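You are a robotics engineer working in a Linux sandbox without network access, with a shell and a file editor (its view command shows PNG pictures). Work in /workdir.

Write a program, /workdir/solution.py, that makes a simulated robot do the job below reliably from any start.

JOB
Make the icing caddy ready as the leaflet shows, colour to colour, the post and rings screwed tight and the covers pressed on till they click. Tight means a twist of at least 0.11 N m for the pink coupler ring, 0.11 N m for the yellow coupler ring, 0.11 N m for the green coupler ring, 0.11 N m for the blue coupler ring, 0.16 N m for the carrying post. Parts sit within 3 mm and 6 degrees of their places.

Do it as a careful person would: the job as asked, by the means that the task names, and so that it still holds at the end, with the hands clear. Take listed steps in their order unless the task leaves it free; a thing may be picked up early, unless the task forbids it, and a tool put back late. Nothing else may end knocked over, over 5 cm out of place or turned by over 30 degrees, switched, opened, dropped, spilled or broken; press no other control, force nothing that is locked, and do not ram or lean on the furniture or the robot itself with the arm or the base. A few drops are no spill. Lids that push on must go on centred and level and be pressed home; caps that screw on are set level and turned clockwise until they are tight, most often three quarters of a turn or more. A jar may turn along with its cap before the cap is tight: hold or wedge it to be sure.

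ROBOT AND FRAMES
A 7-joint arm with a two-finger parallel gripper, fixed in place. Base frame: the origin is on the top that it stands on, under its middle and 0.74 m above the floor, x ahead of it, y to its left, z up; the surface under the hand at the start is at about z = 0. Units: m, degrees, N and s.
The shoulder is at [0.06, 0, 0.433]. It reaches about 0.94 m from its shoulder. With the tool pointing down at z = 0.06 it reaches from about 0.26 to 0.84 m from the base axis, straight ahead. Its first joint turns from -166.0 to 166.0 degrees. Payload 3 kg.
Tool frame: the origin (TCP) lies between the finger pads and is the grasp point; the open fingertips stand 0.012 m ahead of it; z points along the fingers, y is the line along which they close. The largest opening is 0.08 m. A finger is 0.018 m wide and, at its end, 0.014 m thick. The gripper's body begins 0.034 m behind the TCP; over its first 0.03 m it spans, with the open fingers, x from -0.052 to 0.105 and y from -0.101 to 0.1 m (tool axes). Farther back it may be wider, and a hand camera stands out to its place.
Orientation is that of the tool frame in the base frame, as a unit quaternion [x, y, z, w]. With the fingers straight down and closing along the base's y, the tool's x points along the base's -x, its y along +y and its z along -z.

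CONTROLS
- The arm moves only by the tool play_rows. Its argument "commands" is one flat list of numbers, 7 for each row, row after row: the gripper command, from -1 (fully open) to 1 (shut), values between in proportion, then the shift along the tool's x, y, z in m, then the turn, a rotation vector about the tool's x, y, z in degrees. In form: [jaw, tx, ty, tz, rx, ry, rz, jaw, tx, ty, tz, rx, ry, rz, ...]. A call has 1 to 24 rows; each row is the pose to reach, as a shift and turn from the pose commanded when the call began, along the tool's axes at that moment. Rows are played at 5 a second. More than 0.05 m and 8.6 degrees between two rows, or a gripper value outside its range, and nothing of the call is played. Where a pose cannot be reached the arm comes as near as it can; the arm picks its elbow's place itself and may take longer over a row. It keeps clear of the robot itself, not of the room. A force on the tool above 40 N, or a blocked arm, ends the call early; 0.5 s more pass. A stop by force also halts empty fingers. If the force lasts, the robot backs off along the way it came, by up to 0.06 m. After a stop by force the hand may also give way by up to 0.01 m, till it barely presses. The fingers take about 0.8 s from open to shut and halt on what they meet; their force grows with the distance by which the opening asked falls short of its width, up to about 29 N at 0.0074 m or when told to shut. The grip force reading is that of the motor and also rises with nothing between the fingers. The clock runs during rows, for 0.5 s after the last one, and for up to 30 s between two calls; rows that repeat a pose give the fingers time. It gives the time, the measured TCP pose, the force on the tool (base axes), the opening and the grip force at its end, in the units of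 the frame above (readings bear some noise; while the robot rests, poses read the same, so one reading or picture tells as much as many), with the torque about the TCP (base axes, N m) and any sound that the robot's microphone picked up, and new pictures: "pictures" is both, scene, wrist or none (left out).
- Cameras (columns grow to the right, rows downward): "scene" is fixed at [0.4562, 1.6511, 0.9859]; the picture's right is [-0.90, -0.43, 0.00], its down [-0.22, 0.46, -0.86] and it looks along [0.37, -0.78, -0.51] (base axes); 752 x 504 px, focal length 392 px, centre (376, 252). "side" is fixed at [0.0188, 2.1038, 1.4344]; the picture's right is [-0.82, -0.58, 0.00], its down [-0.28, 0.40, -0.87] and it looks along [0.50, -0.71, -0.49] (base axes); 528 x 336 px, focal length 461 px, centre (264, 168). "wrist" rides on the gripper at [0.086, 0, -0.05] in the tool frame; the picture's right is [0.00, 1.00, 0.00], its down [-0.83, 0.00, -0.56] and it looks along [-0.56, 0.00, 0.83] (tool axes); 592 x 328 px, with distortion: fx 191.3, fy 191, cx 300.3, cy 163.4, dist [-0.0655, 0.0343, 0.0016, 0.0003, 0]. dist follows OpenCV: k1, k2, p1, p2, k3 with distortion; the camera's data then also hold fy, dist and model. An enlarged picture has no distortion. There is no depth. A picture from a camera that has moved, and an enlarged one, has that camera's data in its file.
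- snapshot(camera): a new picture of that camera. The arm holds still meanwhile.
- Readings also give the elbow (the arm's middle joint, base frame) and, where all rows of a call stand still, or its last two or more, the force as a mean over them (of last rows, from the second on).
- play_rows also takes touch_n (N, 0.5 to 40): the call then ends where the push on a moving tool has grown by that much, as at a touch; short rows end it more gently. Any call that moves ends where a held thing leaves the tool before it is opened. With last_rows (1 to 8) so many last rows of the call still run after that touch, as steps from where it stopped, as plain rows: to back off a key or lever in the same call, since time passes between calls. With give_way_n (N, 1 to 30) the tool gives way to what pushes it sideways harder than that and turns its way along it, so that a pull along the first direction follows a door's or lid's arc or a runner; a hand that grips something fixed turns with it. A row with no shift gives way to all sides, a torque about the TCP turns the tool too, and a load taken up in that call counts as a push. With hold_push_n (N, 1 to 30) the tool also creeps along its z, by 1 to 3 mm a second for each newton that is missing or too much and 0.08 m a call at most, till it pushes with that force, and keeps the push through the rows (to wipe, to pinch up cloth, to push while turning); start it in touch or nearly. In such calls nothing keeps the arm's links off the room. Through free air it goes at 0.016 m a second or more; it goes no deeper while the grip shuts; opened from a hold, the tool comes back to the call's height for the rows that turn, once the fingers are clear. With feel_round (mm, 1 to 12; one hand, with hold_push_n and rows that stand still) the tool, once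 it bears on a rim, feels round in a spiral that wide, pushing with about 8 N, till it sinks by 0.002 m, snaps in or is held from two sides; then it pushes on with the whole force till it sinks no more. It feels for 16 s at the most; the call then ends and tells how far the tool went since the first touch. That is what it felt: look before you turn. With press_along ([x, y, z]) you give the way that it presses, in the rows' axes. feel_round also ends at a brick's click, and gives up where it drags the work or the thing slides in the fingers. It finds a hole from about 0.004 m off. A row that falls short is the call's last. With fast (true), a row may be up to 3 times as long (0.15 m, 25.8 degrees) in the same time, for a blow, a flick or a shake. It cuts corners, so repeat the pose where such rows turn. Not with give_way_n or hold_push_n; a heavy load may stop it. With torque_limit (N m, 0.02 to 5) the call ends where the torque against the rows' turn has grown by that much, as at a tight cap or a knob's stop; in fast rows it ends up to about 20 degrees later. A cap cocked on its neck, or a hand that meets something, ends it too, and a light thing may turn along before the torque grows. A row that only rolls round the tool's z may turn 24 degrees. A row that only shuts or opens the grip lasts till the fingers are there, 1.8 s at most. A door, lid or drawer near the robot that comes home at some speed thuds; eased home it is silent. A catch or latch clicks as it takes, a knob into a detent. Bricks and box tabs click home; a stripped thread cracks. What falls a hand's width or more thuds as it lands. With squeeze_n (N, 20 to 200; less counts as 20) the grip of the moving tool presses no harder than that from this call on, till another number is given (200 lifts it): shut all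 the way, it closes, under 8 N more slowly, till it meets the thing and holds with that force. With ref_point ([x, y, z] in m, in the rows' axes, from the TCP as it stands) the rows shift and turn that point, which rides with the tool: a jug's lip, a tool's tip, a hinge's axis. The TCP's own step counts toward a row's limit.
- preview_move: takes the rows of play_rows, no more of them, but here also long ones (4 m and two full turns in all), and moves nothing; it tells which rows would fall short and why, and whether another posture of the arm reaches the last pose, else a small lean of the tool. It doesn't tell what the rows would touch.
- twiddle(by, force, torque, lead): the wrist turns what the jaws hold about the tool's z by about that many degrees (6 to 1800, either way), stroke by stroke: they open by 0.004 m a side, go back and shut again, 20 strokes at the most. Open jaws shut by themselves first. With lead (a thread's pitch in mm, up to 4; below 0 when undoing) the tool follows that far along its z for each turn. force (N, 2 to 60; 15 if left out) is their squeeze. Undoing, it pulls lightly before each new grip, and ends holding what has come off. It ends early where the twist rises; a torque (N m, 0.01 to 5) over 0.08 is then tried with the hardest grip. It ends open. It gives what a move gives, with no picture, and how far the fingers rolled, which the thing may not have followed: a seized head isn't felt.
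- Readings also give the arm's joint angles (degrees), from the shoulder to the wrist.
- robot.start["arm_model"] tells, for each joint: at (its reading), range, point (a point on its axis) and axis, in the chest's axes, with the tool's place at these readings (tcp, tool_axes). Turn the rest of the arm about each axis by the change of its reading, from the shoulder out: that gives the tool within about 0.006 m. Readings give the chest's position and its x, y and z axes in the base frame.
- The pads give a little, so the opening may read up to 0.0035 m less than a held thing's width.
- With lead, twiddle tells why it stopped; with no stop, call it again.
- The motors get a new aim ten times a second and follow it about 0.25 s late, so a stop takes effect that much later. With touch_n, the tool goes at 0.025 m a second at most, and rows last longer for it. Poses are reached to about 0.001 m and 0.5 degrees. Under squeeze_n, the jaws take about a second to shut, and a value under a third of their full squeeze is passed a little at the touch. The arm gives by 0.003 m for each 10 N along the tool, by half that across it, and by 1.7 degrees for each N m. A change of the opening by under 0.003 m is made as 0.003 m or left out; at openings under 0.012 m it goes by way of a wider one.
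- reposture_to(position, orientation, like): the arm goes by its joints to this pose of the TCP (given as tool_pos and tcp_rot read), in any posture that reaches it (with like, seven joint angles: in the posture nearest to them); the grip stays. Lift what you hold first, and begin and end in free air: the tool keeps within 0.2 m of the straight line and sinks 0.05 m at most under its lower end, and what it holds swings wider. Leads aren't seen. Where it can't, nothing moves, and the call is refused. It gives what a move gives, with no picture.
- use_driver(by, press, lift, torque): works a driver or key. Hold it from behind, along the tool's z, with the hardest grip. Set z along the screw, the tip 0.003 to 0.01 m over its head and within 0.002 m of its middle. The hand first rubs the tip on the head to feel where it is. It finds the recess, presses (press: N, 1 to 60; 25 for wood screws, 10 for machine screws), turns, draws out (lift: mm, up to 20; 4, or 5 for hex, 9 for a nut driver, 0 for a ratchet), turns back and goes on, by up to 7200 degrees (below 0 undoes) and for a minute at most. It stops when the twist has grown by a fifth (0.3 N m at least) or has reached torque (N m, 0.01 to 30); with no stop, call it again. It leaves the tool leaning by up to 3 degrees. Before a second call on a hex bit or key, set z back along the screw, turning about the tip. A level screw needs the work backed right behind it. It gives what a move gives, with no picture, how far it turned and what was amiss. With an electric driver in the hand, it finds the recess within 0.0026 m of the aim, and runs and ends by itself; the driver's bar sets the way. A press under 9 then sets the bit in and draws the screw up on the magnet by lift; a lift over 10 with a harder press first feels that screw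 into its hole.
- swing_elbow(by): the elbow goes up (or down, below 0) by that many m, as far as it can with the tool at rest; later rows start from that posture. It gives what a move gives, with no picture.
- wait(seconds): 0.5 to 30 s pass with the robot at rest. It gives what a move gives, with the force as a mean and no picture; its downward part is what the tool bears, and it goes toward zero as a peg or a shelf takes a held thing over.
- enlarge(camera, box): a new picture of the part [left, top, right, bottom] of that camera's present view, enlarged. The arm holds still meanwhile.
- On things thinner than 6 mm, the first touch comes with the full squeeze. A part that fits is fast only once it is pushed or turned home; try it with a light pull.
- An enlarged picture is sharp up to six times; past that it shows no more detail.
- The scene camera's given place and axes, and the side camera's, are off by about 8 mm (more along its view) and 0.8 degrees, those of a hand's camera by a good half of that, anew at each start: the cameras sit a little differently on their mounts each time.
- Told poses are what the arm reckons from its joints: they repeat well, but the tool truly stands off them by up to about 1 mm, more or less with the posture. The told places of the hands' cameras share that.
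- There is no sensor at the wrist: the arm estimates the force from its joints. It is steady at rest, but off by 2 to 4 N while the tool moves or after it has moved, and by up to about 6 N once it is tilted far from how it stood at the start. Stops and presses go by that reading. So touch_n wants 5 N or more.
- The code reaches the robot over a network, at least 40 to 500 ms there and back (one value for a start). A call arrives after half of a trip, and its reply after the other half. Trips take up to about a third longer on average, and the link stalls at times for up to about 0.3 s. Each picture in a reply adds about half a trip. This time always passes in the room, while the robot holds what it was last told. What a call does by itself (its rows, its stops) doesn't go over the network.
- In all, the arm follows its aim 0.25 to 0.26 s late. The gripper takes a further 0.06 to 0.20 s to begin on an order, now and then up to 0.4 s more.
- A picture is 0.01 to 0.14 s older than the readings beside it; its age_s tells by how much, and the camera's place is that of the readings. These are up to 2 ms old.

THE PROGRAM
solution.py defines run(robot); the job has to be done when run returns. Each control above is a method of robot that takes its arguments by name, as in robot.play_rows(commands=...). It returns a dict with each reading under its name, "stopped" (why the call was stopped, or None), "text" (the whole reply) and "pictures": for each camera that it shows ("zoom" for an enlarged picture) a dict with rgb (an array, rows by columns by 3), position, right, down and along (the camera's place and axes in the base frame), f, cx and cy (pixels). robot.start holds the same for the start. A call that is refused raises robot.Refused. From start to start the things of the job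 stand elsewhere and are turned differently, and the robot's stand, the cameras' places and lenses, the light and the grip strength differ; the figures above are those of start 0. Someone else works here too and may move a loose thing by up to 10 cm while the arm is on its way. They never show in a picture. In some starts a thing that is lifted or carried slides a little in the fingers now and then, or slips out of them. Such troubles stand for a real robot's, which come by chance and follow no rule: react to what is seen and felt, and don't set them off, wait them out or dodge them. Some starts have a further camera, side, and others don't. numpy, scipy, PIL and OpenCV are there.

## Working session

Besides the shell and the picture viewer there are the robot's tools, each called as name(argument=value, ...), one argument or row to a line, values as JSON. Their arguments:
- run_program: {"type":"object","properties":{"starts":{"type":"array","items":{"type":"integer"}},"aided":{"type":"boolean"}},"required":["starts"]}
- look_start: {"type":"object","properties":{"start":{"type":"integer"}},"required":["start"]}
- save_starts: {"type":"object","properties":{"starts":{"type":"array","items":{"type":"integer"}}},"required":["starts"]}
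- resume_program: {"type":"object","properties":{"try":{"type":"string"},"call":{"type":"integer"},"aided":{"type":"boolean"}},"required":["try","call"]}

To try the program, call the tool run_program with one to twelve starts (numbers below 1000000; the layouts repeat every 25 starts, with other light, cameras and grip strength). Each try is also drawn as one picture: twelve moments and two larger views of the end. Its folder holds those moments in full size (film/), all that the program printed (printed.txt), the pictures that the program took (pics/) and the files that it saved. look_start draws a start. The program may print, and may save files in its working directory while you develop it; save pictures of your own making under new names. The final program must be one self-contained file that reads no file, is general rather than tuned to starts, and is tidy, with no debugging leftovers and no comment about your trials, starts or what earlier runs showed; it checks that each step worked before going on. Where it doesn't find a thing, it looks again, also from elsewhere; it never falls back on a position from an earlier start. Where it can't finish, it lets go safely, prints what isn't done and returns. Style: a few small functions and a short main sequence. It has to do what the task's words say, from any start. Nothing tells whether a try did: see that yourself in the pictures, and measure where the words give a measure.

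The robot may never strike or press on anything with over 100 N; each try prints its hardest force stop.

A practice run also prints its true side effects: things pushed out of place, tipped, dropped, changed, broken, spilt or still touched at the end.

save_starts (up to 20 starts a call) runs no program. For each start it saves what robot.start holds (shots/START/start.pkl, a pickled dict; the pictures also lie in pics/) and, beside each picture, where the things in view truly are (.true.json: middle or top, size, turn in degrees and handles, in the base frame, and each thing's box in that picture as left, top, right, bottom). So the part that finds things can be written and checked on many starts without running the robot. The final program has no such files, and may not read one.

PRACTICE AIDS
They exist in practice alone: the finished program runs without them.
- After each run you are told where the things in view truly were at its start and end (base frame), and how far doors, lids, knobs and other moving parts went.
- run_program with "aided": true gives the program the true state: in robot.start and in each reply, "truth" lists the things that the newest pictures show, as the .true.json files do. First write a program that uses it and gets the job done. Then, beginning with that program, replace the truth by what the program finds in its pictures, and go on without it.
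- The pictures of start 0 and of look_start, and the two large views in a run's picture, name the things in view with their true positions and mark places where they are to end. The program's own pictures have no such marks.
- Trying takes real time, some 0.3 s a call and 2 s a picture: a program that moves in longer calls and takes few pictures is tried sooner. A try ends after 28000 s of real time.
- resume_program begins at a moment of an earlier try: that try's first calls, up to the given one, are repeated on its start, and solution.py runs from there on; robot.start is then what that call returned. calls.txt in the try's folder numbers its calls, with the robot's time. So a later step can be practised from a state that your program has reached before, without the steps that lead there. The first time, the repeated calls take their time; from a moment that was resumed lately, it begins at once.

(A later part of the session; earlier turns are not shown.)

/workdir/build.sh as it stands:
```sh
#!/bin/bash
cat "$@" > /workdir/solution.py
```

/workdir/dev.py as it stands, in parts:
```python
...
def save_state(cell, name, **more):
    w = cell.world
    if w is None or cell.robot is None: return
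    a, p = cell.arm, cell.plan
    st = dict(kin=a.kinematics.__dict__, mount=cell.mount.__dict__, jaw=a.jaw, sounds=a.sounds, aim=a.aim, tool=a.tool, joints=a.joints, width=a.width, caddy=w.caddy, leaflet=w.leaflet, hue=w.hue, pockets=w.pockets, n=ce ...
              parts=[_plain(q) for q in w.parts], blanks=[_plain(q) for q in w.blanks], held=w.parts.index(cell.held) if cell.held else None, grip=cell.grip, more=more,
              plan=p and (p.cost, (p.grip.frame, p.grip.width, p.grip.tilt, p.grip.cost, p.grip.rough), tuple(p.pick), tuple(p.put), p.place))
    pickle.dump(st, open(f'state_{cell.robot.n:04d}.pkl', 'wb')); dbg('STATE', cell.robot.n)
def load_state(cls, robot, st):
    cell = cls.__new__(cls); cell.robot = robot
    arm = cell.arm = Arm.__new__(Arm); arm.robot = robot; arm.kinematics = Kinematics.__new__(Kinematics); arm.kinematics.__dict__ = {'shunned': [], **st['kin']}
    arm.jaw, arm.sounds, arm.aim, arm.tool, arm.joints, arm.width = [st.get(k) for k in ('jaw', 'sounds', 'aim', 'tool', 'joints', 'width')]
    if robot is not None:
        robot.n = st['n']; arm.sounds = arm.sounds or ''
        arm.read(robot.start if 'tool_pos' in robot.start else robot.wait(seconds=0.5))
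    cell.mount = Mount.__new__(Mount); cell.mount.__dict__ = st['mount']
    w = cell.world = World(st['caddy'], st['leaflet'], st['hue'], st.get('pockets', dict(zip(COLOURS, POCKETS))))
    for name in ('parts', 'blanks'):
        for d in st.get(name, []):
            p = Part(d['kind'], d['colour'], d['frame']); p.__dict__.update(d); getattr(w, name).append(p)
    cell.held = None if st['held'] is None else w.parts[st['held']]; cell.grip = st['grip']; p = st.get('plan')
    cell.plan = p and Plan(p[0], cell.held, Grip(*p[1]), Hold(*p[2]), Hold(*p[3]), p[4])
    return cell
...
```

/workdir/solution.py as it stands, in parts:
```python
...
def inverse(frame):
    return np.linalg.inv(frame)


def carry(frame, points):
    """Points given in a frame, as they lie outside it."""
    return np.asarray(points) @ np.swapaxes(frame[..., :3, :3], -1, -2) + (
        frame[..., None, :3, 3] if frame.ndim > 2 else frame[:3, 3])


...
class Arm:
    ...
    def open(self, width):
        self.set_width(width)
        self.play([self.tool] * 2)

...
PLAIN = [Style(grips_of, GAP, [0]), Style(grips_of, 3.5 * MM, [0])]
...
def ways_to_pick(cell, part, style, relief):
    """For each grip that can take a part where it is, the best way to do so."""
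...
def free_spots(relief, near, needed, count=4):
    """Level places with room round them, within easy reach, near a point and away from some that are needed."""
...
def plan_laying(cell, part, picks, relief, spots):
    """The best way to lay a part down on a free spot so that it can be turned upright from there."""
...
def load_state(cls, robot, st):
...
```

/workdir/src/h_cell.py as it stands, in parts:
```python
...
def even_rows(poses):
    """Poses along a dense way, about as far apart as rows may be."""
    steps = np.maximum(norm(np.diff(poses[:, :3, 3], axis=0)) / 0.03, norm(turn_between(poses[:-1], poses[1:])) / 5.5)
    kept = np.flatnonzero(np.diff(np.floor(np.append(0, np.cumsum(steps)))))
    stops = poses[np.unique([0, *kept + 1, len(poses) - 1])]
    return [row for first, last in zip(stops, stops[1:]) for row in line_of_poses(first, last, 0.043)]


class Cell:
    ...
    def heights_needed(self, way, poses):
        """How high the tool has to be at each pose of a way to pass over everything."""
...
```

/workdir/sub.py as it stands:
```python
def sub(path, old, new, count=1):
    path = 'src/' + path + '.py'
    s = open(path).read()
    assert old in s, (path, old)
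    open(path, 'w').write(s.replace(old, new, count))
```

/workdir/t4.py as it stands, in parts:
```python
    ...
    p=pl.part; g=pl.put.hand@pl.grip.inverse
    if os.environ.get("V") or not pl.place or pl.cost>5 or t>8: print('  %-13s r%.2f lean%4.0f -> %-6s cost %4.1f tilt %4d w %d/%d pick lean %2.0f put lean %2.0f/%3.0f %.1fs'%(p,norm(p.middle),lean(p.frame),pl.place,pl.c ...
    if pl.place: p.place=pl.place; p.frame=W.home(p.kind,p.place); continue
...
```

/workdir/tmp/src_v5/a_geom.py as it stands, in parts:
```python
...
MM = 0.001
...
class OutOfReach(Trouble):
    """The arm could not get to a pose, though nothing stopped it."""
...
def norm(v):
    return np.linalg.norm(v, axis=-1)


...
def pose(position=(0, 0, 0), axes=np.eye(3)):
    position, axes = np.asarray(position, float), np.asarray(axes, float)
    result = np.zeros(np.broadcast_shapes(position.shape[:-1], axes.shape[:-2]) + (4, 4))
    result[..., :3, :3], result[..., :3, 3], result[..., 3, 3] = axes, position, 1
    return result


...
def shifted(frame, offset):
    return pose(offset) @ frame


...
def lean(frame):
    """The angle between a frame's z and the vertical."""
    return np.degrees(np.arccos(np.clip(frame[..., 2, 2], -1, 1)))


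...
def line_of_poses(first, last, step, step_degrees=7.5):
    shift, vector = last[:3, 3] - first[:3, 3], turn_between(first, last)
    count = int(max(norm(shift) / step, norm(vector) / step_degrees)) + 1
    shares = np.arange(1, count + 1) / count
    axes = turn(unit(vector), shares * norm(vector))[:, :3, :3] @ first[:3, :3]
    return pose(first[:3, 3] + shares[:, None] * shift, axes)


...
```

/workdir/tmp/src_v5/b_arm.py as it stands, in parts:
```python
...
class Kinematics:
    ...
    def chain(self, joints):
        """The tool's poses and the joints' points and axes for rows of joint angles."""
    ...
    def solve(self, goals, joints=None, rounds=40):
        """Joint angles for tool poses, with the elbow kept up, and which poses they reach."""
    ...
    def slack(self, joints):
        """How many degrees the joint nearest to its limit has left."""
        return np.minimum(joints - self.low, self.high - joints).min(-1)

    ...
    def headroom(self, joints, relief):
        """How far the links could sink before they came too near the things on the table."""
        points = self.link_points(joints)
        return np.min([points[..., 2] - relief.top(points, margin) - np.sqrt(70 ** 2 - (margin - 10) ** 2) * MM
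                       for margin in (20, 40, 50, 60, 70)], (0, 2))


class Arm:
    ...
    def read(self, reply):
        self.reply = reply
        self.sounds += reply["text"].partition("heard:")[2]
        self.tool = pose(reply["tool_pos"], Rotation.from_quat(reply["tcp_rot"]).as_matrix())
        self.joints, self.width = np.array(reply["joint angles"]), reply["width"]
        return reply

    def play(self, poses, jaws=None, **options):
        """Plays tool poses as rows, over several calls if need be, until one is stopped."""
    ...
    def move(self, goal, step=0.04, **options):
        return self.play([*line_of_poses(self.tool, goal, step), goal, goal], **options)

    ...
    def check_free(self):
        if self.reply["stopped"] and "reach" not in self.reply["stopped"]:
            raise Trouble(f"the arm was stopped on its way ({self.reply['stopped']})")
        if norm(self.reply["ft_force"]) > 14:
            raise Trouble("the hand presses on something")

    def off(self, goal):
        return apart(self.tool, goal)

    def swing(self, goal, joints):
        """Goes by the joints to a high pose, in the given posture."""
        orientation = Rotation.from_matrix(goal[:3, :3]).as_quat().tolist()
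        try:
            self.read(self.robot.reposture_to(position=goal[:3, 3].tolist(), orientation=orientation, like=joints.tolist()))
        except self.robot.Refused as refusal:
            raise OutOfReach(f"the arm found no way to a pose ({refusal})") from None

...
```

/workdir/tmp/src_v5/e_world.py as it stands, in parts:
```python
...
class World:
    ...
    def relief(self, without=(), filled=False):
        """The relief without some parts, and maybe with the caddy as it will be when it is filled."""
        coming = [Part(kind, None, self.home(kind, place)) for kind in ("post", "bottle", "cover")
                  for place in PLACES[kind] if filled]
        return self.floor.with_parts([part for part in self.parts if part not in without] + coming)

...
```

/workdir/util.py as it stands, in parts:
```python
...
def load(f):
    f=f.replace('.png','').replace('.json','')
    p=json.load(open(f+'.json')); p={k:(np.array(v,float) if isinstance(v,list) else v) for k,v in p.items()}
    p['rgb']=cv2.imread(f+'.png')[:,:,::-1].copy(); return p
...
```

```bash
cd /workdir; cat > tmp/ed.py <<'E'
import sys; sys.path.insert(0,'.')
from sub import sub
sub('b_arm','''    def link_points(self''','''    def strain(self, joints):
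        """How awkward postures are: near a limit, with the elbow aside, the wrist straight or a link by the mast."""
        by_mast = norm(self.link_points(joints)[..., :2] - MAST).min(1)
        excesses = [(25 - self.slack(joints)) / 12, (np.abs(joints[:, 2]) - 10) / 12, (15 - joints[:, 5]) / 18,
                    (0.13 - by_mast) / 0.03]
        return (np.maximum(0, excesses) ** 2).sum(0)

    def link_points(self''')
sub('b_arm','''class Kinematics:''','''# The robot's own stand: the half sizes and the top of its plate, and where its mast is.
PLATE, MAST = np.array([0.185, 0.21, 0.1]), np.array([-0.13, 0.15])


class Kinematics:''')
sub('e_world','''# The robot's own stand, in the base frame: the half sizes and the top of its plate, and its mast.
PLATE, MAST = np.array([0.185, 0.21, 0.1]), np.array([-0.13, 0.15])
''','')
sub('f_plan','''6 * lack + (np.maximum(0, 25 - kinematics.slack(joints[left])) / 12) ** 2''','''6 * lack + kinematics.strain(joints[left])''')
sub('b_arm','''        """Goes by the joints to a high pose, in the given posture."""
        orientation = Rotation.from_matrix(goal[:3, :3]).as_quat().tolist()
        try:
            self.read(self.robot.reposture_to(position=goal[:3, 3].tolist(), orientation=orientation, like=joints.tolist()))
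        except self.robot.Refused as refusal:
            raise OutOfReach(f"the arm found no way to a pose ({refusal})") from None

    def take_posture(self, joints):
        """Brings the elbow to where a plan has it, or at least up, with the tool staying where it is."""
        try:
            self.swing(self.tool, self.kinematics.solve(self.tool[None], joints)[0][0])
        except OutOfReach:
            self.read(self.robot.swing_elbow(by=0.3))
''','''        """Goes by the joints to a pose in a given posture, or at least lifts the elbow if the tool is there."""
        orientation = Rotation.from_matrix(goal[:3, :3]).as_quat().tolist()
        like = self.kinematics.solve(goal[None], joints)[0][0].tolist()
        try:
            self.read(self.robot.reposture_to(position=goal[:3, 3].tolist(), orientation=orientation, like=like))
            self.check_free()
        except self.robot.Refused as refusal:
            if self.off(goal) > 0.03:
                raise OutOfReach(f"the arm found no way to a pose ({refusal})") from None
            self.read(self.robot.swing_elbow(by=0.3))
''')
sub('h_cell','''    def travel(self, goal, joints):
        """Rises, crosses over as the joints would take it, and comes straight down to a pose."""
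        arm = self.arm
''','''    def keep_posture(self, goal, joints):
        """Brings an arm that has strayed back to a planned pose and posture, high enough for its sag meanwhile."""
        arm, kinematics = self.arm, self.arm.kinematics
        leeway = 6 + 200 * max(0, kinematics.headroom(joints[None], self.world.relief())[0]) if self.world else 90
        if arm.off(goal) > 0.03 or abs(arm.joints - joints)[2] > leeway:
            way = np.linspace(arm.joints, kinematics.solve(goal[None], joints)[0][0], 15)
            poses = kinematics.chain(way)[0]
            sag = np.clip((self.heights_needed(way, poses) - poses[:, 2, 3]).max(), 0, 0.15)
            if sag > 4 * MM:
                arm.move(shifted(arm.tool, Z * sag))
            arm.swing(shifted(goal, Z * sag), joints)

    def travel(self, goal, joints):
        """Rises, crosses over leg by leg as the joints would take it, and comes straight down to a pose."""
        arm = self.arm
''')
sub('h_cell','''        rise = [*line_of_poses(arm.tool, poses[0], 0.04), poses[0], poses[0]] * bool(arm.off(poses[0]) > 2 * MM)
        arm.play([*rise, *even_rows(poses), poses[-1], poses[-1]])
        arm.check_free()
        if arm.off(poses[-1]) > 0.03:
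            arm.swing(shifted(poses[-1], Z * max(0, 0.32 - poses[-1, 2, 3])), joints)
        elif self.world and abs(arm.joints - joints)[2] > 6 + 200 * arm.kinematics.headroom(joints[None], self.world.relief()):
            arm.take_posture(joints)
''','''        stops = np.linspace(0, len(way) - 1, 2 + len(even_rows(poses)) // 22).astype(int)
        for first, last in zip(stops, stops[1:]):
            rise = [*line_of_poses(arm.tool, poses[first], 0.04), *[poses[first]] * 2] * bool(arm.off(poses[first]) > 3 * MM)
            arm.play([*rise, *even_rows(poses[first:last + 1]), poses[last], poses[last]])
            arm.check_free()
            self.keep_posture(poses[last], way[last])
''')
sub('i_move','''    far = np.maximum(0, np.abs(norm(spots) - 0.58) - 0.1)
''','''    far = np.maximum(0, np.abs(norm(spots) - 0.58) - 0.1) + np.maximum(0, -spots[:, 0])
''')
E
python3 tmp/ed.py; grep -n "take_posture\|\.swing(" src/*.py; cat src/k_seat.py
```

```text
src/h_cell.py:49:            arm.swing(shifted(goal, Z * sag), joints)


# ---------------------------------------------------------------- putting parts in their places

SUPPORTS = {"tip": "bottle", "ring": "tip", "cover": "tip"}

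# For what is screwed: how high above its foot and how wide it is gripped, its thread's pitch in mm,
# and the twist in N m that counts as tight.
Thread = collections.namedtuple("Thread", "height width pitch twist")
THREADS = {"post": Thread(116 * MM, 32 * MM, 1.25, 0.16), "ring": Thread(20.5 * MM, 35 * MM, 2.5, 0.11)}


def see_placed(world, view, part, guess, leeway):
    """Fits as much of a part on the caddy as shows above its pocket or its ring."""
    ring = part.kind == "tip" and world.placed("ring", part.place)
    level = ring.frame[2, 3] + ring.shape.length if ring else CADDY_TOP
    shape = part.shape.above(level + 2 * MM - guess[2, 3])
    return fit([view], shape, guess, leeway, FINE, [in_front_of(world, view, part)])


def see_home(world, view, kind, place):
    """A part's home as a picture shows it, by the edges of what the part goes on."""
    if kind not in SUPPORTS:
        found = fit([view], CADDY, world.caddy, (2 * MM, 2 * MM, MM, 0.05, 0.05, 0.2), FINE, [view.covered_by(world.parts)])
        dbg("caddy", found.quality, found.evidence, (found.frame - world.caddy)[:3, 3] * 1e3)  #D
        if found.evidence < -8:
            raise Trouble("the caddy is not where it was")
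        return found.frame @ inverse(world.caddy) @ world.home(kind, place)
    support = world.placed(SUPPORTS[kind], place)
    found = see_placed(world, view, support, support.frame, (1.5 * MM, 1.5 * MM, 0.2 * MM, 0.2, 0.2, 2))
    dbg("support", support, found.quality, found.evidence, (found.frame - support.frame)[:3, 3] * 1e3)  #D
    if found.evidence < -8:
        support.done = False
        raise Trouble(f"the {support} is not in its place")
    if found.evidence > 3:
        world.align(place, found.frame)
    return world.home(kind, place)


def hand_for(cell, goal):
    """The tool's pose that brings the held part to a pose, turning it as little as may be."""
    now, square = cell.arm.tool @ cell.grip, goal @ spins("bottle")
    goal = square[norm(turn_between(now, square)).argmin()] if cell.held.kind == "bottle" else spun_like(goal, now)
    return goal @ inverse(cell.grip)


def lower_onto(cell, plan):
    """Lines the held part up over its place, lowers it till it rests there and lets go."""
    arm, part, seat = cell.arm, cell.held, SEATS[plan.part.kind]
    entry = Z * (seat.entry - seat.rest)
    cell.travel(shifted(plan.put.hand, entry + Z * 16 * MM), plan.put.joints)
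    view = cell.picture((arm.tool @ cell.grip)[:3, 3], part.shape.length + 0.08)
    see_grip(cell, view)
    hand = hand_for(cell, shifted(see_home(cell.world, view, part.kind, plan.place), Z * seat.rest))
    check_room(cell, hand, plan.put)
    arm.reach(shifted(hand, entry + Z * 5 * MM))
    arm.sounds = ""
    arm.lower(hand, 5 * MM)
    dbg("touch", (arm.tool - hand)[:3, 3] * 1e3, arm.reply["ft_force"])  #D
    if (arm.tool - hand)[2, 3] > 4 * MM:
        arm.move(shifted(hand, Z * ((arm.tool - hand)[2, 3] + 3 * MM)))
        arm.lower(hand, 5 * MM)
        dbg("felt again", (arm.tool - hand)[:3, 3] * 1e3)  #D
    if (arm.tool - hand)[2, 3] > 4 * MM:
        arm.play([arm.tool] * 3, hold_push_n=8, feel_round=3, press_along=(-arm.tool[2, :3]).tolist())
        dbg("felt", (arm.tool - hand)[:3, 3] * 1e3)  #D
    if (arm.tool - hand)[2, 3] > 4 * MM:
        arm.move(shifted(arm.tool, entry))
        raise Trouble(f"the {part} did not go into its place")
    part.place = plan.place
    let_go(cell)


def views_of(cell, point, size):
    """Pictures of a point on the caddy: from where the hand is, and then from other sides."""
    yield cell.picture(point, size)
    axes = cell.world.caddy[:3, :3]
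    for side in (1, -1):
        directions = [axes @ (x, side * y, 1) for y in (0.6, 0.3) for x in (0, -0.3, 0.3)]
        if view := cell.look(point, directions, 0.25, size, across=axes[:, 0]):
            yield view


def inspect(cell, part):
    """Makes sure that a part stands upright at its place, and tells how far above its home."""
    world, rest = cell.world, SEATS[part.kind].rest
    home = spun_like(world.home(part.kind, part.place), part.frame)
    for view in views_of(cell, carry(home, part.shape.middle), part.shape.length + 0.05):
        fits = [see_placed(world, view, part, shifted(home, Z * height), (3 * MM, 3 * MM, 3 * MM, 3, 3, 3))
                for height in {0, rest}]
        found = max(fits, key=lambda one: one.evidence)
        *aside, height = (found.frame - home)[:3, 3]
        dbg("seated", part, found.quality, found.evidence, (found.frame - home)[:3, 3] * 1e3, lean(found.frame))  #D
        if found.quality > 0.45 and norm(aside) < 3.5 * MM and -3 * MM < height < rest + 3 * MM and lean(found.frame) < 5:
            part.frame = spun_like(shifted(home, Z * np.clip(height, 0, rest)), found.frame)
            world.align(part.place, found.frame)
            return height
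    part.place, part.done, part.frame = None, False, found.frame
    if found.quality < 0.45:
        world.forget(part)
    raise Trouble(f"the {part} is not in its place")


def free_turn(cell, hand, opening):
    """The pose and joints from which the open hand can turn farthest clockwise, and by how much."""
    hands = hand @ turn(Z, np.arange(0, 360, 7.5))
    costs, joints = hand_costs(cell.arm.kinematics, cell.world.relief(), hands, opening)
    goes_on = np.isfinite(costs + np.roll(costs, -1)) & (np.abs(joints - np.roll(joints, -1, 0))[:, 6] < 20)
    steps = np.cumprod([np.roll(goes_on, -count) for count in range(36)], 0).sum(0)
    if steps.max() < 4:
        raise Trouble("there is no room to turn")
    first = np.argmax(steps - np.abs(joints - cell.arm.joints).sum(1) / 1000 - np.minimum(costs, 9) / 20)
    return hands[first], joints[first], 7.5 * steps[first]


def turn_back(arm, start, opening):
    """Opens, turns back to the start of a stroke and grips again. Tells how long the stroke was."""
    angle = wrap(-turn_between(start, arm.tool)[2] - 135) + 135
    arm.set_width(opening)
    poses = [arm.tool, *start @ turn(Z, spaced(angle, 0, 22)), start, start, start]
    arm.play(poses, [arm.jaw] * (len(poses) - 2) + [1, 1])
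    arm.jaw = 1.0
    arm.check_free()
    return angle


def twist_felt(arm, opening):
    """Turns on slowly and opens: tells how much twist the part bore."""
    borne = arm.play(arm.tool @ turn(Z, [5, 10, 15, 20, 25, 25]))["ft_torque"][2]
    arm.open(opening)
    dbg("twist", borne - arm.reply["ft_torque"][2])  #D
    return borne - arm.reply["ft_torque"][2]


def screw(cell, part):
    """Turns a part clockwise, stroke by stroke, till it bears the twist that is asked for."""
    arm, thread, home = cell.arm, THREADS[part.kind], cell.world.home(part.kind, part.place)
    opening, to_go = thread.width + 9 * MM, 360 * (part.frame - home)[2, 3] / (thread.pitch * MM)
    start, joints, stroke = free_turn(cell, pose([*part.frame[:2, 3], home[2, 3] + thread.height]) @ hand_down(0), opening)
    arm.set_width(opening)
    cell.travel(start, joints)
    arm.shut()
    resists, proofs, limit = False, 0, 0.28
    while to_go > -720 and abs(arm.width - thread.width) < 4.5 * MM:
        if resists:
            twist = twist_felt(arm, opening)
            resists = twist > 0.06
            limit = min(1, limit + 0.1 * (not resists))
            proofs = (proofs + (twist > thread.twist + 0.04)) * (resists or to_go < -90)
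            if proofs >= (2 if to_go < 20 else 4):
                return arm.withdraw(opening)
            to_go -= turn_back(arm, start, opening)
        else:
            stopped = arm.play(arm.tool @ turn(Z, spaced(0, stroke, 15)[1:]), hold_push_n=4, torque_limit=limit)["stopped"]
            to_go -= max(turn_back(arm, start, opening), 10)
            resists = bool(stopped) or to_go < -45
            dbg("screw", part, stroke, to_go)  #D
    raise Trouble(f"the {part} did not get tight")


def press(cell, part):
    """Presses a cover down with the shut fingertips till it clicks."""
    arm = cell.arm
    hands = pose(carry(part.frame, Z * part.shape.length) + Z * 18 * MM) @ hand_down(ALL_ROUND)
    costs, joints = hand_costs(arm.kinematics, cell.world.relief(), hands, 0)
    best = np.argmin(costs + np.abs(joints - arm.joints).sum(1) / 150)
    arm.set_width(0)
    cell.travel(hands[best], joints[best])
    for depth in np.arange(10, 26, 2.5) * MM:
        if home := "snap" in arm.sounds or arm.reply["ft_force"][2] > 32:
            break
        arm.move(shifted(hands[best], -Z * depth), 2 * MM)
    dbg("pressed", part, depth, arm.sounds, arm.reply["ft_force"])  #D
    arm.reach(shifted(hands[best], Z * 0.02))
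    arm.open(0.05)
    if not home:
        raise Trouble(f"the {part} did not click")


def make_fast(cell, part):
    """Checks that a part sits in its place, and screws or presses it home if it is of that kind."""
    inspect(cell, part)
    if SEATS[part.kind].rest:
        (press if part.kind == "cover" else screw)(cell, part)
        if inspect(cell, part) > 2.5 * MM:
            raise Trouble(f"the {part} stands too high")
    part.done = True
```

```bash
cd /workdir; grep -n "aim" src/*.py; cat > tmp/ed.py <<'E'
import sys; sys.path.insert(0,'.')
from sub import sub
sub('b_arm','''        self.aim = self.tool
''','')
sub('b_arm','''jaws, self.aim = jaws or [self.jaw] * len(poses), poses[-1]''','''jaws = jaws or [self.jaw] * len(poses)''')
sub('h_cell','''        self.world = self.held = self.grip = self.plan = None
''','''        self.world = self.held = self.grip = self.plan = None
        self.goal = self.arm.tool
''')
sub('h_cell','''        arm = self.arm
        way = np.linspace(arm.joints, joints, 3''','''        arm, self.goal = self.arm, goal
        way = np.linspace(arm.joints, joints, 3''')
sub('l_main','cell.arm.aim','cell.goal')
E
python3 tmp/ed.py; sed -i 's/aim=a.aim/aim=cell.goal/; s/arm.jaw, arm.sounds, arm.aim,/arm.jaw, arm.sounds, cell.goal,/' dev.py
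sed -i "s/ %.1fs'%(p,norm/ %.1fs %s'%(p,norm/; s/lean(g),t),flush/lean(g),t,np.r_[pl.pick.joints[[2,5]],pl.put.joints[[2,5]]].round()),flush/; s/or pl.cost>5 or t>8/or pl.cost>7 or t>12 or min(pl.pick.joints[5],pl.put.joints[5])<0/" t4.py
./build.sh src/[a-z]_*.py dev.py; nproc; ls runs/025_start11/state_00* | head -3; ls tmp/st*.pkl
```

```text
src/b_arm.py:89:        self.aim = self.tool
src/b_arm.py:100:        jaws, self.aim = jaws or [self.jaw] * len(poses), poses[-1]
src/l_main.py:58:    cell.arm.kinematics.shunned.append(cell.arm.aim)
2
runs/025_start11/state_0043.pkl
runs/025_start11/state_0047.pkl
runs/025_start11/state_0064.pkl
tmp/st1.pkl
tmp/st10.pkl
tmp/st12.pkl
tmp/st2.pkl
tmp/st3.pkl
tmp/st4.pkl
tmp/st5.pkl
tmp/st6.pkl
tmp/st7.pkl
tmp/st8.pkl
tmp/st9.pkl
```

```bash
cd /workdir; cp runs/025_start11/state_0043.pkl tmp/st11.pkl; cp tmp/s2_41.pkl tmp/st2.pkl; export OMP_NUM_THREADS=1 OPENBLAS_NUM_THREADS=1; (python3 t4.py tmp/st{1,3,4,5,6}.pkl > tmp/o1.txt 2>&1 &  python3 t4.py tmp/st{7,8,9,10,11,12}.pkl > tmp/o2.txt 2>&1; wait); cat tmp/o1.txt tmp/o2.txt | sed -E 's/ +/ /g' | cut -c1-140
```

```text
tmp/st1.pkl []
 pink ring r0.49 lean 0 -> None cost 1.8 tilt -7 w 35/47 pick lean 8 put lean 8/ 0 10.9s [-1. 12. 0. 12.]
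 pink cover r0.49 lean 90 -> None cost 3.1 tilt 75 w 28/40 pick lean 15 put lean 15/ 90 5.7s [-10. 12. 5. 21.]
 post r0.86 lean 88 -> None cost 9.6 tilt 105 w 32/44 pick lean 22 put lean 17/ 88 8.4s [-0. 35. 1. 37.]
 tip r0.79 lean 107 -> None cost 3.8 tilt -112 w 20/32 pick lean 6 put lean 5/107 2.1s [ 0. 34. -1. 32.]
 tip r0.73 lean 107 -> None cost 8.0 tilt 67 w 20/32 pick lean 40 put lean 44/ 24 1.6s [ 1. 55. 2. 38.]
 yellow cover r0.64 lean 90 -> None cost 2.3 tilt 82 w 28/40 pick lean 7 put lean 8/ 90 1.6s [ 2. 25. 1. 26.]
 all placed in 23 moves
tmp/st3.pkl []
 tip r0.76 lean 107 -> None cost 6.4 tilt -112 w 20/32 pick lean 6 put lean 5/107 0.7s [ 0. 29. 3. 15.]
 tip r0.58 lean 107 -> None cost 7.3 tilt 67 w 20/32 pick lean 40 put lean 44/ 24 1.2s [-2. 38. 2. 44.]
 tip r0.48 lean 0 -> pink cost 6.0 tilt 7 w 20/32 pick lean 8 put lean 7/ 0 0.4s [ 1. -13. -1. 17.]
 blue cover r0.48 lean 90 -> None cost 3.1 tilt -90 w 28/40 pick lean 15 put lean 0/ 90 1.4s [-0. 27. 0. 23.]
 green cover r0.77 lean 90 -> None cost 9.5 tilt -67 w 28/40 pick lean 27 put lean 22/ 90 0.6s [ 0. 75. 4. 24.]
 yellow cover r0.76 lean 90 -> None cost 2.3 tilt -97 w 28/40 pick lean 8 put lean 8/ 90 1.3s [-0. 33. 0. 38.]
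 pink cover r0.80 lean 90 -> None cost 2.5 tilt -105 w 28/40 pick lean 15 put lean 15/ 90 1.5s [-0. 27. 0. 47.]
 all placed in 23 moves
tmp/st4.pkl []
 yellow cover r0.47 lean 90 -> None cost 3.7 tilt 67 w 28/40 pick lean 22 put lean 22/ 90 6.3s [-1. 32. 1. 44.]
 blue cover r0.46 lean 90 -> None cost 2.7 tilt 67 w 28/40 pick lean 22 put lean 22/ 90 6.4s [10. 17. 5. 21.]
 pink cover r0.64 lean 90 -> None cost 4.1 tilt 90 w 39/43 pick lean 10 put lean 10/ 90 5.3s [ 1. 34. 0. 44.]
 post r0.67 lean 88 -> None cost 7.7 tilt -105 w 32/44 pick lean 17 put lean 17/ 88 6.6s [ 5. 16. -0. 58.]
 green bottle r0.67 lean 90 -> green cost 7.5 tilt -60 w 44/55 pick lean 30 put lean 60/ 0 2.2s [ 0. 66. -0. 76.]
 tip r0.76 lean 107 -> None cost 3.3 tilt -105 w 20/32 pick lean 2 put lean 2/107 1.1s [ 0. 42. 1. 21.]
 tip r0.67 lean 107 -> None cost 7.7 tilt 67 w 20/32 pick lean 40 put lean 44/ 24 1.2s [ 3. 36. 3. 41.]
 tip r0.46 lean 0 -> pink cost 2.4 tilt 0 w 20/32 pick lean 0 put lean 0/ 0 0.4s [-0. -3. 0. 19.]
 pink cover r0.71 lean 90 -> None cost 2.3 tilt -97 w 28/40 pick lean 8 put lean 8/ 90 1.4s [-0. 43. 0. 48.]
 all placed in 24 moves
tmp/st5.pkl []
 post r0.87 lean 88 -> None cost 8.1 tilt -97 w 12/24 pick lean 18 put lean 9/ 88 4.5s [-0. 39. 4. 15.]
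 green bottle r0.58 lean 90 -> None cost 2.8 tilt -97 w 44/55 pick lean 8 put lean 8/ 90 1.6s [-2. 22. 4. 14.]
 green bottle r0.55 lean 90 -> None cost 4.3 tilt 52 w 44/55 pick lean 37 put lean 52/ 0 2.7s [-3. 35. 0. 70.]
 tip r0.51 lean 0 -> pink cost 8.8 tilt 15 w 20/32 pick lean 15 put lean 15/ 0 1.4s [ 8. -18. 0. 41.]
 tip r0.53 lean 0 -> yellow cost 4.4 tilt 7 w 20/32 pick lean 7 put lean 7/ 0 0.4s [ 4. -7. 0. 28.]
 green cover r0.45 lean 90 -> None cost 7.1 tilt 105 w 28/40 pick lean 21 put lean 15/ 90 1.3s [-5. 20. 5. 19.]
 yellow cover r0.78 lean 90 -> None cost 4.3 tilt -97 w 28/40 pick lean 7 put lean 8/ 90 1.4s [-0. 45. -1. 32.]
 blue cover r0.80 lean 90 -> None cost 2.4 tilt 90 w 28/40 pick lean 0 put lean 0/ 90 1.5s [ 0. 44. 0. 24.]
 all placed in 23 moves
tmp/st6.pkl []
 green cover r0.52 lean 90 -> None cost 5.2 tilt 90 w 39/43 pick lean 15 put lean 15/ 90 5.8s [-1. 29. 0. 49.]
 post r0.78 lean 88 -> None cost 9.6 tilt 82 w 39/44 pick lean 16 put lean 16/ 88 5.5s [-1. 11. -0. 49.]
 tip r0.90 lean 0 -> blue cost 7.4 tilt 30 w 20/32 pick lean 30 put lean 30/ 0 2.5s [ 1. 25. 0. 59.]
 green cover r0.65 lean 90 -> None cost 2.3 tilt -97 w 28/40 pick lean 8 put lean 8/ 90 1.4s [-1. 30. 1. 35.]
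 green cover r0.69 lean 90 -> None cost 2.3 tilt 82 w 28/40 pick lean 8 put lean 8/ 90 2.5s [-1. 30. -1. 30.]
 green cover r0.69 lean 90 -> None cost 2.3 tilt 82 w 28/40 pick lean 8 put lean 8/ 90 2.7s [-1. 30. -1. 30.]
 green cover r0.69 lean 90 -> None cost 2.3 tilt 82 w 28/40 pick lean 8 put lean 8/ 90 2.2s [-1. 30. -1. 30.]
 green cover r0.69 lean 90 -> None cost 2.3 tilt 82 w 28/40 pick lean 8 put lean 8/ 90 2.3s [-1. 30. -1. 30.]
 green cover r0.69 lean 90 -> None cost 2.3 tilt 82 w 28/40 pick lean 8 put lean 8/ 90 2.4s [-1. 30. -1. 30.]
 green cover r0.69 lean 90 -> None cost 2.3 tilt 82 w 28/40 pick lean 8 put lean 8/ 90 2.1s [-1. 30. -1. 30.]
 green cover r0.69 lean 90 -> None cost 2.3 tilt 82 w 28/40 pick lean 8 put lean 8/ 90 2.1s [-1. 30. -1. 30.]
 green cover r0.69 lean 90 -> None cost 2.3 tilt 82 w 28/40 pick lean 8 put lean 8/ 90 2.7s [-1. 30. -1. 30.]
 green cover r0.69 lean 90 -> None cost 2.3 tilt 82 w 28/40 pick lean 8 put lean 8/ 90 2.3s [-1. 30. -1. 30.]
 green cover r0.69 lean 90 -> None cost 2.3 tilt 82 w 28/40 pick lean 8 put lean 8/ 90 2.9s [-1. 30. -1. 30.]
 green cover r0.69 lean 90 -> None cost 2.3 tilt 82 w 28/40 pick lean 8 put lean 8/ 90 2.6s [-1. 30. -1. 30.]
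 green cover r0.69 lean 90 -> None cost 2.3 tilt 82 w 28/40 pick lean 8 put lean 8/ 90 2.3s [-1. 30. -1. 30.]
 green cover r0.69 lean 90 -> None cost 2.3 tilt 82 w 28/40 pick lean 8 put lean 8/ 90 2.2s [-1. 30. -1. 30.]
 green cover r0.69 lean 90 -> None cost 2.3 tilt 82 w 28/40 pick lean 8 put lean 8/ 90 2.3s [-1. 30. -1. 30.]
 green cover r0.69 lean 90 -> None cost 2.3 tilt 82 w 28/40 pick lean 8 put lean 8/ 90 2.2s [-1. 30. -1. 30.]
 green cover r0.69 lean 90 -> None cost 2.3 tilt 82 w 28/40 pick lean 8 put lean 8/ 90 2.6s [-1. 30. -1. 30.]
 green cover r0.69 lean 90 -> None cost 2.3 tilt 82 w 28/40 pick lean 8 put lean 8/ 90 3.0s [-1. 30. -1. 30.]
 green cover r0.69 lean 90 -> None cost 2.3 tilt 82 w 28/40 pick lean 8 put lean 8/ 90 2.9s [-1. 30. -1. 30.]
 green cover r0.69 lean 90 -> None cost 2.3 tilt 82 w 28/40 pick lean 8 put lean 8/ 90 2.6s [-1. 30. -1. 30.]
tmp/st7.pkl []
 pink bottle r0.85 lean 0 -> None cost 1.5 tilt 0 w 25/37 pick lean 0 put lean 0/ 0 18.1s [-0. 59. 0. 27.]
 yellow bottle r0.83 lean 0 -> None cost 1.2 tilt 0 w 25/37 pick lean 0 put lean 0/ 0 11.7s [ 0. 53. 0. 15.]
 tip r0.92 lean 0 -> None cost 10.6 tilt -37 w 20/32 pick lean 38 put lean 38/ 0 7.2s [ 2. 12. -0. 72.]
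 post r0.61 lean 88 -> None cost 5.7 tilt -112 w 20/24 pick lean 24 put lean 24/ 88 9.7s [-2. 31. 1. 51.]
 post r0.74 lean 88 -> None cost 4.6 tilt -97 w 20/24 pick lean 9 put lean 9/ 88 6.2s [ 0. 42. -1. 31.]
 post r0.74 lean 88 -> None cost 2.6 tilt -97 w 32/44 pick lean 9 put lean 9/ 88 6.0s [-0. 36. -0. 41.]
 tip r0.49 lean 0 -> pink cost 5.3 tilt 7 w 20/32 pick lean 7 put lean 7/ 0 0.4s [ -5. -11. 0. 43.]
 pink cover r0.45 lean 90 -> None cost 2.7 tilt 97 w 28/40 pick lean 8 put lean 8/ 90 1.1s [-1. 7. 1. 27.]
 yellow cover r0.58 lean 90 -> None cost 2.3 tilt -97 w 28/40 pick lean 8 put lean 8/ 90 2.5s [-1. 23. 4. 15.]
 all placed in 25 moves
tmp/st8.pkl []
 post r0.56 lean 88 -> None cost 5.8 tilt 82 w 12/24 pick lean 6 put lean 6/ 88 5.4s [ 1. 17. 2. 16.]
 yellow ring r0.41 lean 0 -> yellow cost 3.2 tilt -7 w 35/47 pick lean 7 put lean 7/ 0 0.5s [ 8. -0. 1. 20.]
 all placed in 18 moves
tmp/st9.pkl []
 yellow cover r0.48 lean 90 -> None cost 3.4 tilt 90 w 39/43 pick lean 0 put lean 0/ 90 5.9s [ 0. -0. 0. 22.]
 post r0.82 lean 88 -> None cost 6.6 tilt -97 w 12/24 pick lean 9 put lean 9/ 88 5.9s [-0. 60. 1. 35.]
 blue bottle r0.92 lean 90 -> None cost 10.4 tilt -127 w 44/55 pick lean 38 put lean 38/ 90 1.1s [-1. 35. -0. 84.]
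 all placed in 20 moves
tmp/st10.pkl []
 yellow cover r0.49 lean 90 -> None cost 2.6 tilt -97 w 28/40 pick lean 8 put lean 8/ 90 5.3s [ 4. 13. 1. 28.]
 green cover r0.74 lean 90 -> green cost 7.1 tilt 60 w 28/40 pick lean 30 put lean 60/ 0 2.2s [ 0. 74. 0. 109.]
 all placed in 18 moves
tmp/st11.pkl []
 green cover r0.32 lean 90 -> None cost 6.0 tilt 90 w 39/43 pick lean 15 put lean 15/ 90 4.5s [ 9. 3. 2. 24.]
 post r0.86 lean 81 -> None cost 4.6 tilt -97 w 32/44 pick lean 23 put lean 9/ 88 5.1s [ 1. 39. -7. 5.]
 green bottle r0.90 lean 90 -> None cost 5.7 tilt -112 w 44/55 pick lean 23 put lean 22/ 90 0.9s [-0. 21. -8. 19.]
 green bottle r0.54 lean 90 -> green cost 7.5 tilt -60 w 44/55 pick lean 30 put lean 60/ 0 2.4s [ 1. 42. -2. 58.]
 blue ring r0.35 lean 0 -> blue cost 5.9 tilt -7 w 35/47 pick lean 8 put lean 7/ 0 0.4s [-4. -6. 0. 17.]
 pink cover r0.51 lean 90 -> None cost 2.3 tilt -97 w 28/40 pick lean 8 put lean 8/ 90 2.3s [-1. 20. 5. 13.]
 all placed in 21 moves
tmp/st12.pkl []
 post r0.69 lean 88 -> None cost 5.2 tilt 67 w 32/44 pick lean 25 put lean 21/ 88 5.2s [-0. 77. -0. 50.]
 pink ring r0.42 lean 0 -> pink cost 3.5 tilt 0 w 35/47 pick lean 0 put lean 0/ 0 0.8s [-0. -9. 0. 23.]
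 blue cover r0.41 lean 90 -> None cost 2.5 tilt -105 w 28/40 pick lean 15 put lean 15/ 90 1.6s [ 5. 15. 3. 24.]
 yellow cover r0.52 lean 90 -> None cost 2.3 tilt -97 w 28/40 pick lean 8 put lean 8/ 90 1.6s [-1. 18. 4. 15.]
 all placed in 20 moves
```

```bash
cd /workdir; cat > tmp/ed.py <<'E'
import sys; sys.path.insert(0,'.')
from sub import sub
sub('b_arm','(15 - joints[:, 5]) / 18','(10 - joints[:, 5]) / 20')
sub('i_move','options.append((plan.cost + toll, plan))','options.append((plan.cost + toll + 2 * part.moves, plan))')
sub('l_main','key=lambda part: (lean(part.frame) < 45,','key=lambda part: (part.moves // 4, lean(part.frame) < 45,')
E
python3 tmp/ed.py; ./build.sh src/[a-z]_*.py dev.py; export OMP_NUM_THREADS=1 OPENBLAS_NUM_THREADS=1; (V=1 python3 t4.py tmp/st6.pkl > tmp/o1.txt 2>&1 &  V=1 python3 t4.py tmp/st7.pkl > tmp/o2.txt 2>&1; wait); cat tmp/o1.txt tmp/o2.txt | sed -E 's/ +/ /g; s/np.float64//g' | grep "post\|cover\|placed" | cut -c1-140
```

```text
 options green cover None 0.004 [(25.2)]
 green cover r0.52 lean 90 -> None cost 5.2 tilt 90 w 39/43 pick lean 15 put lean 15/ 90 9.9s [-1. 29. 0. 49.]
 options post middle 0.006 [(29.6)]
 post r0.78 lean 88 -> None cost 9.6 tilt 82 w 39/44 pick lean 16 put lean 16/ 88 9.9s [-1. 11. -0. 49.]
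 options post middle 0.006 [(4.0)]
 post r0.86 lean 88 -> middle cost 4.0 tilt 60 w 32/44 pick lean 28 put lean 60/ 0 7.0s [-5. 3. 1. 49.]
 options blue cover blue 0.006 [(4.7)]
 blue cover r0.77 lean 90 -> blue cost 4.7 tilt 60 w 28/40 pick lean 30 put lean 60/ 0 0.4s [ -0. 65. -0. 106.]
 options green cover green 0.006 [(19.2), (9.3), (23.6)]
 green cover r0.65 lean 90 -> None cost 2.3 tilt -97 w 28/40 pick lean 8 put lean 8/ 90 1.3s [-1. 30. 1. 35.]
 options green cover green 0.006 [(7.6), (12.5), (11.3), (25.6)]
 green cover r0.69 lean 90 -> green cost 7.6 tilt 60 w 28/40 pick lean 30 put lean 60/ 0 2.3s [ -2. 39. -0. 112.]
 options yellow cover yellow 0.006 [(4.8)]
 yellow cover r0.59 lean 90 -> yellow cost 4.8 tilt -60 w 28/40 pick lean 30 put lean 60/ 0 0.4s [ 1. 42. 1. 50.]
 options pink cover pink 0.006 [(3.3)]
 pink cover r0.56 lean 90 -> pink cost 3.3 tilt 45 w 28/40 pick lean 45 put lean 45/ 0 0.6s [-0. 87. 10. 25.]
 all placed in 20 moves
 options post middle 0.006 [(25.7)]
 post r0.61 lean 88 -> None cost 5.7 tilt -112 w 20/24 pick lean 24 put lean 24/ 88 9.1s [-2. 31. 1. 51.]
 options post middle 0.006 [(26.6)]
 post r0.74 lean 88 -> None cost 4.6 tilt -97 w 20/24 pick lean 9 put lean 9/ 88 6.5s [ 0. 42. -1. 31.]
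 options post middle 0.006 [(15.6), (25.6)]
 post r0.74 lean 88 -> None cost 2.6 tilt -97 w 32/44 pick lean 9 put lean 9/ 88 6.4s [-0. 36. -0. 41.]
 options post middle 0.006 [(3.4)]
 post r0.74 lean 88 -> middle cost 3.4 tilt 52 w 32/44 pick lean 36 put lean 52/ 0 5.9s [ 1. 53. 0. 104.]
 options green cover green 0.006 [(5.8)]
 green cover r0.74 lean 90 -> green cost 5.8 tilt 52 w 28/40 pick lean 37 put lean 52/ 0 0.4s [-0. 82. -0. 92.]
 options pink cover pink 0.006 [(7.5), (21.8)]
 pink cover r0.45 lean 90 -> None cost 2.5 tilt 97 w 28/40 pick lean 8 put lean 8/ 90 1.7s [-1. 7. 1. 27.]
 options pink cover pink 0.006 [(3.3)]
 pink cover r0.70 lean 90 -> pink cost 3.3 tilt 45 w 28/40 pick lean 45 put lean 45/ 0 0.7s [ -0. 72. 0. 102.]
 options blue cover blue 0.006 [(3.4)]
 blue cover r0.64 lean 90 -> blue cost 3.4 tilt 45 w 28/40 pick lean 45 put lean 45/ 0 0.5s [-0. 79. -0. 85.]
 options yellow cover yellow 0.006 [(11.3), (11.1), (7.3), (21.6)]
 yellow cover r0.58 lean 90 -> None cost 2.3 tilt -97 w 28/40 pick lean 8 put lean 8/ 90 2.4s [-1. 23. 4. 15.]
 options yellow cover yellow 0.006 [(4.0)]
 yellow cover r0.58 lean 90 -> yellow cost 4.0 tilt 45 w 28/40 pick lean 45 put lean 45/ 0 0.5s [-1. 51. 0. 90.]
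 all placed in 25 moves
```

```bash
cd /workdir; grep -h "options post\|PLAN post" runs/025_start6/log.txt runs/022_start7/log.txt| sed 's/np.float64//g' | cut -c1-150; cat > tmp/d6.py <<'E'
import sys,pickle; sys.path.insert(0,'.')
import solution
from solution import *
solution.dbg=lambda *a:None
cell=load_state(Cell,None,pickle.load(open('tmp/st6.pkl','rb'))); W=cell.world
part=[p for p in W.parts if p.kind=='post'][0]
picks=ways_to_pick(cell,part,PLAIN[0],W.relief()); print(sorted([(round(float(h.cost),1),float(g.tilt),round(g.width*1e3),round(180-lean(h.hand))) for g,h in picks.items()])[:12])
rel=W.relief([part],filled=True); spots=np.array(list(free_spots(rel,part.middle,(),8))); print(carry(inverse(W.board),spots),norm(spots))
for s in spots:
    p=plan_laying(cell,part,picks,rel,s[None]); print(p and p.cost)
E
python3 tmp/d6.py
```

```text
   219 options post middle 0.006 [(19.2), (29.4)]
   219 PLAN post None 10.2 82.5 0.032 0.044 [0.61 0.48 0.03] 88.3
   270 options post middle 0.006 [(3.3)]
   270 PLAN post middle 3.34 45 0.032 0.044 [-0.15  0.65  0.01] 88.3
   203 options post middle 0.006 []
   204 options post middle 0.0035 []
   250 options post middle 0.006 [(6.7)]
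   250 PLAN post middle 6.69 -60 0.032 0.044 [0.61 0.   0.03] 88.3
   281 options post middle 0.006 [(13.6)]
   281 PLAN post None 4.57 -97.5 0.032 0.044 [0.61 0.01 0.02] 96.4
   320 options post middle 0.006 [(3.4)]
   320 PLAN post middle 3.41 52.5 0.032 0.044 [0.32 0.67 0.01] 88.3
[(9.3, 82.5, 32, 16)]
[[-0.23 -0.13  0.01]
 [-0.22  0.06  0.01]
 [ 0.15 -0.11  0.01]
 [-0.24 -0.04  0.01]
 [-0.14  0.08  0.01]
 [ 0.06 -0.1   0.01]
 [ 0.21  0.08  0.01]
 [ 0.22 -0.02  0.01]] [0.86 0.73 0.65 0.81 0.65 0.67 0.45 0.54]
None
None
None
None
None
None
10.234800641472017
None
```

```bash
cd /workdir; cat > tmp/ed.py <<'E'
import sys; sys.path.insert(0,'.')
from sub import sub
sub('i_move',' + np.maximum(0, -spots[:, 0])','')
sub('i_move','needed, count=4','needed, count=6')
E
python3 tmp/ed.py; ./build.sh src/[a-z]_*.py dev.py; export OMP_NUM_THREADS=1 OPENBLAS_NUM_THREADS=1; (python3 t4.py tmp/st{6,11,2}.pkl > tmp/o1.txt 2>&1 &  python3 t4.py tmp/st{7,4}.pkl > tmp/o2.txt 2>&1; wait); cat tmp/o1.txt tmp/o2.txt | sed -E 's/ +/ /g; s/np.float64//g' | grep "post\|bottle\|placed\|STUCK" | cut -c1-140
```

```text
 post r0.78 lean 88 -> None cost 10.4 tilt 82 w 32/44 pick lean 16 put lean 6/ 88 8.0s [-1. 11. 1. 21.]
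 all placed in 19 moves
 post r0.86 lean 81 -> None cost 4.3 tilt -97 w 32/44 pick lean 23 put lean 9/ 88 6.5s [ 1. 39. -7. 5.]
 green bottle r0.90 lean 90 -> None cost 5.7 tilt -112 w 44/55 pick lean 23 put lean 22/ 90 1.4s [-0. 21. -8. 19.]
 green bottle r0.54 lean 90 -> green cost 7.5 tilt -60 w 44/55 pick lean 30 put lean 60/ 0 3.4s [ 1. 42. -2. 58.]
 all placed in 21 moves
 green bottle r0.79 lean 0 -> None cost 1.2 tilt 0 w 25/37 pick lean 0 put lean 0/ 0 14.0s [-0. 44. 0. 28.]
 post r0.90 lean 96 -> None cost 11.6 tilt -120 w 60/64 pick lean 27 put lean 27/ 96 8.4s [-1. 28. 0. 56.]
 post r0.68 lean 88 -> middle cost 9.7 tilt 60 w 32/44 pick lean 32 put lean 60/ 0 8.1s [ -0. 84. -0. 115.]
 all placed in 19 moves
 pink bottle r0.85 lean 0 -> None cost 1.5 tilt 0 w 25/37 pick lean 0 put lean 0/ 0 18.9s [-0. 59. 0. 27.]
 yellow bottle r0.83 lean 0 -> None cost 1.2 tilt 0 w 25/37 pick lean 0 put lean 0/ 0 13.8s [ 0. 53. 0. 15.]
 post r0.61 lean 88 -> None cost 7.7 tilt -97 w 12/24 pick lean 18 put lean 9/ 88 8.6s [-17. -7. 9. 8.]
 all placed in 23 moves
 post r0.67 lean 88 -> None cost 6.5 tilt -105 w 32/44 pick lean 17 put lean 17/ 88 5.6s [ 5. 16. -3. 26.]
 green bottle r0.67 lean 90 -> green cost 7.5 tilt -60 w 44/55 pick lean 30 put lean 60/ 0 2.4s [ 0. 66. -0. 76.]
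 all placed in 24 moves
```

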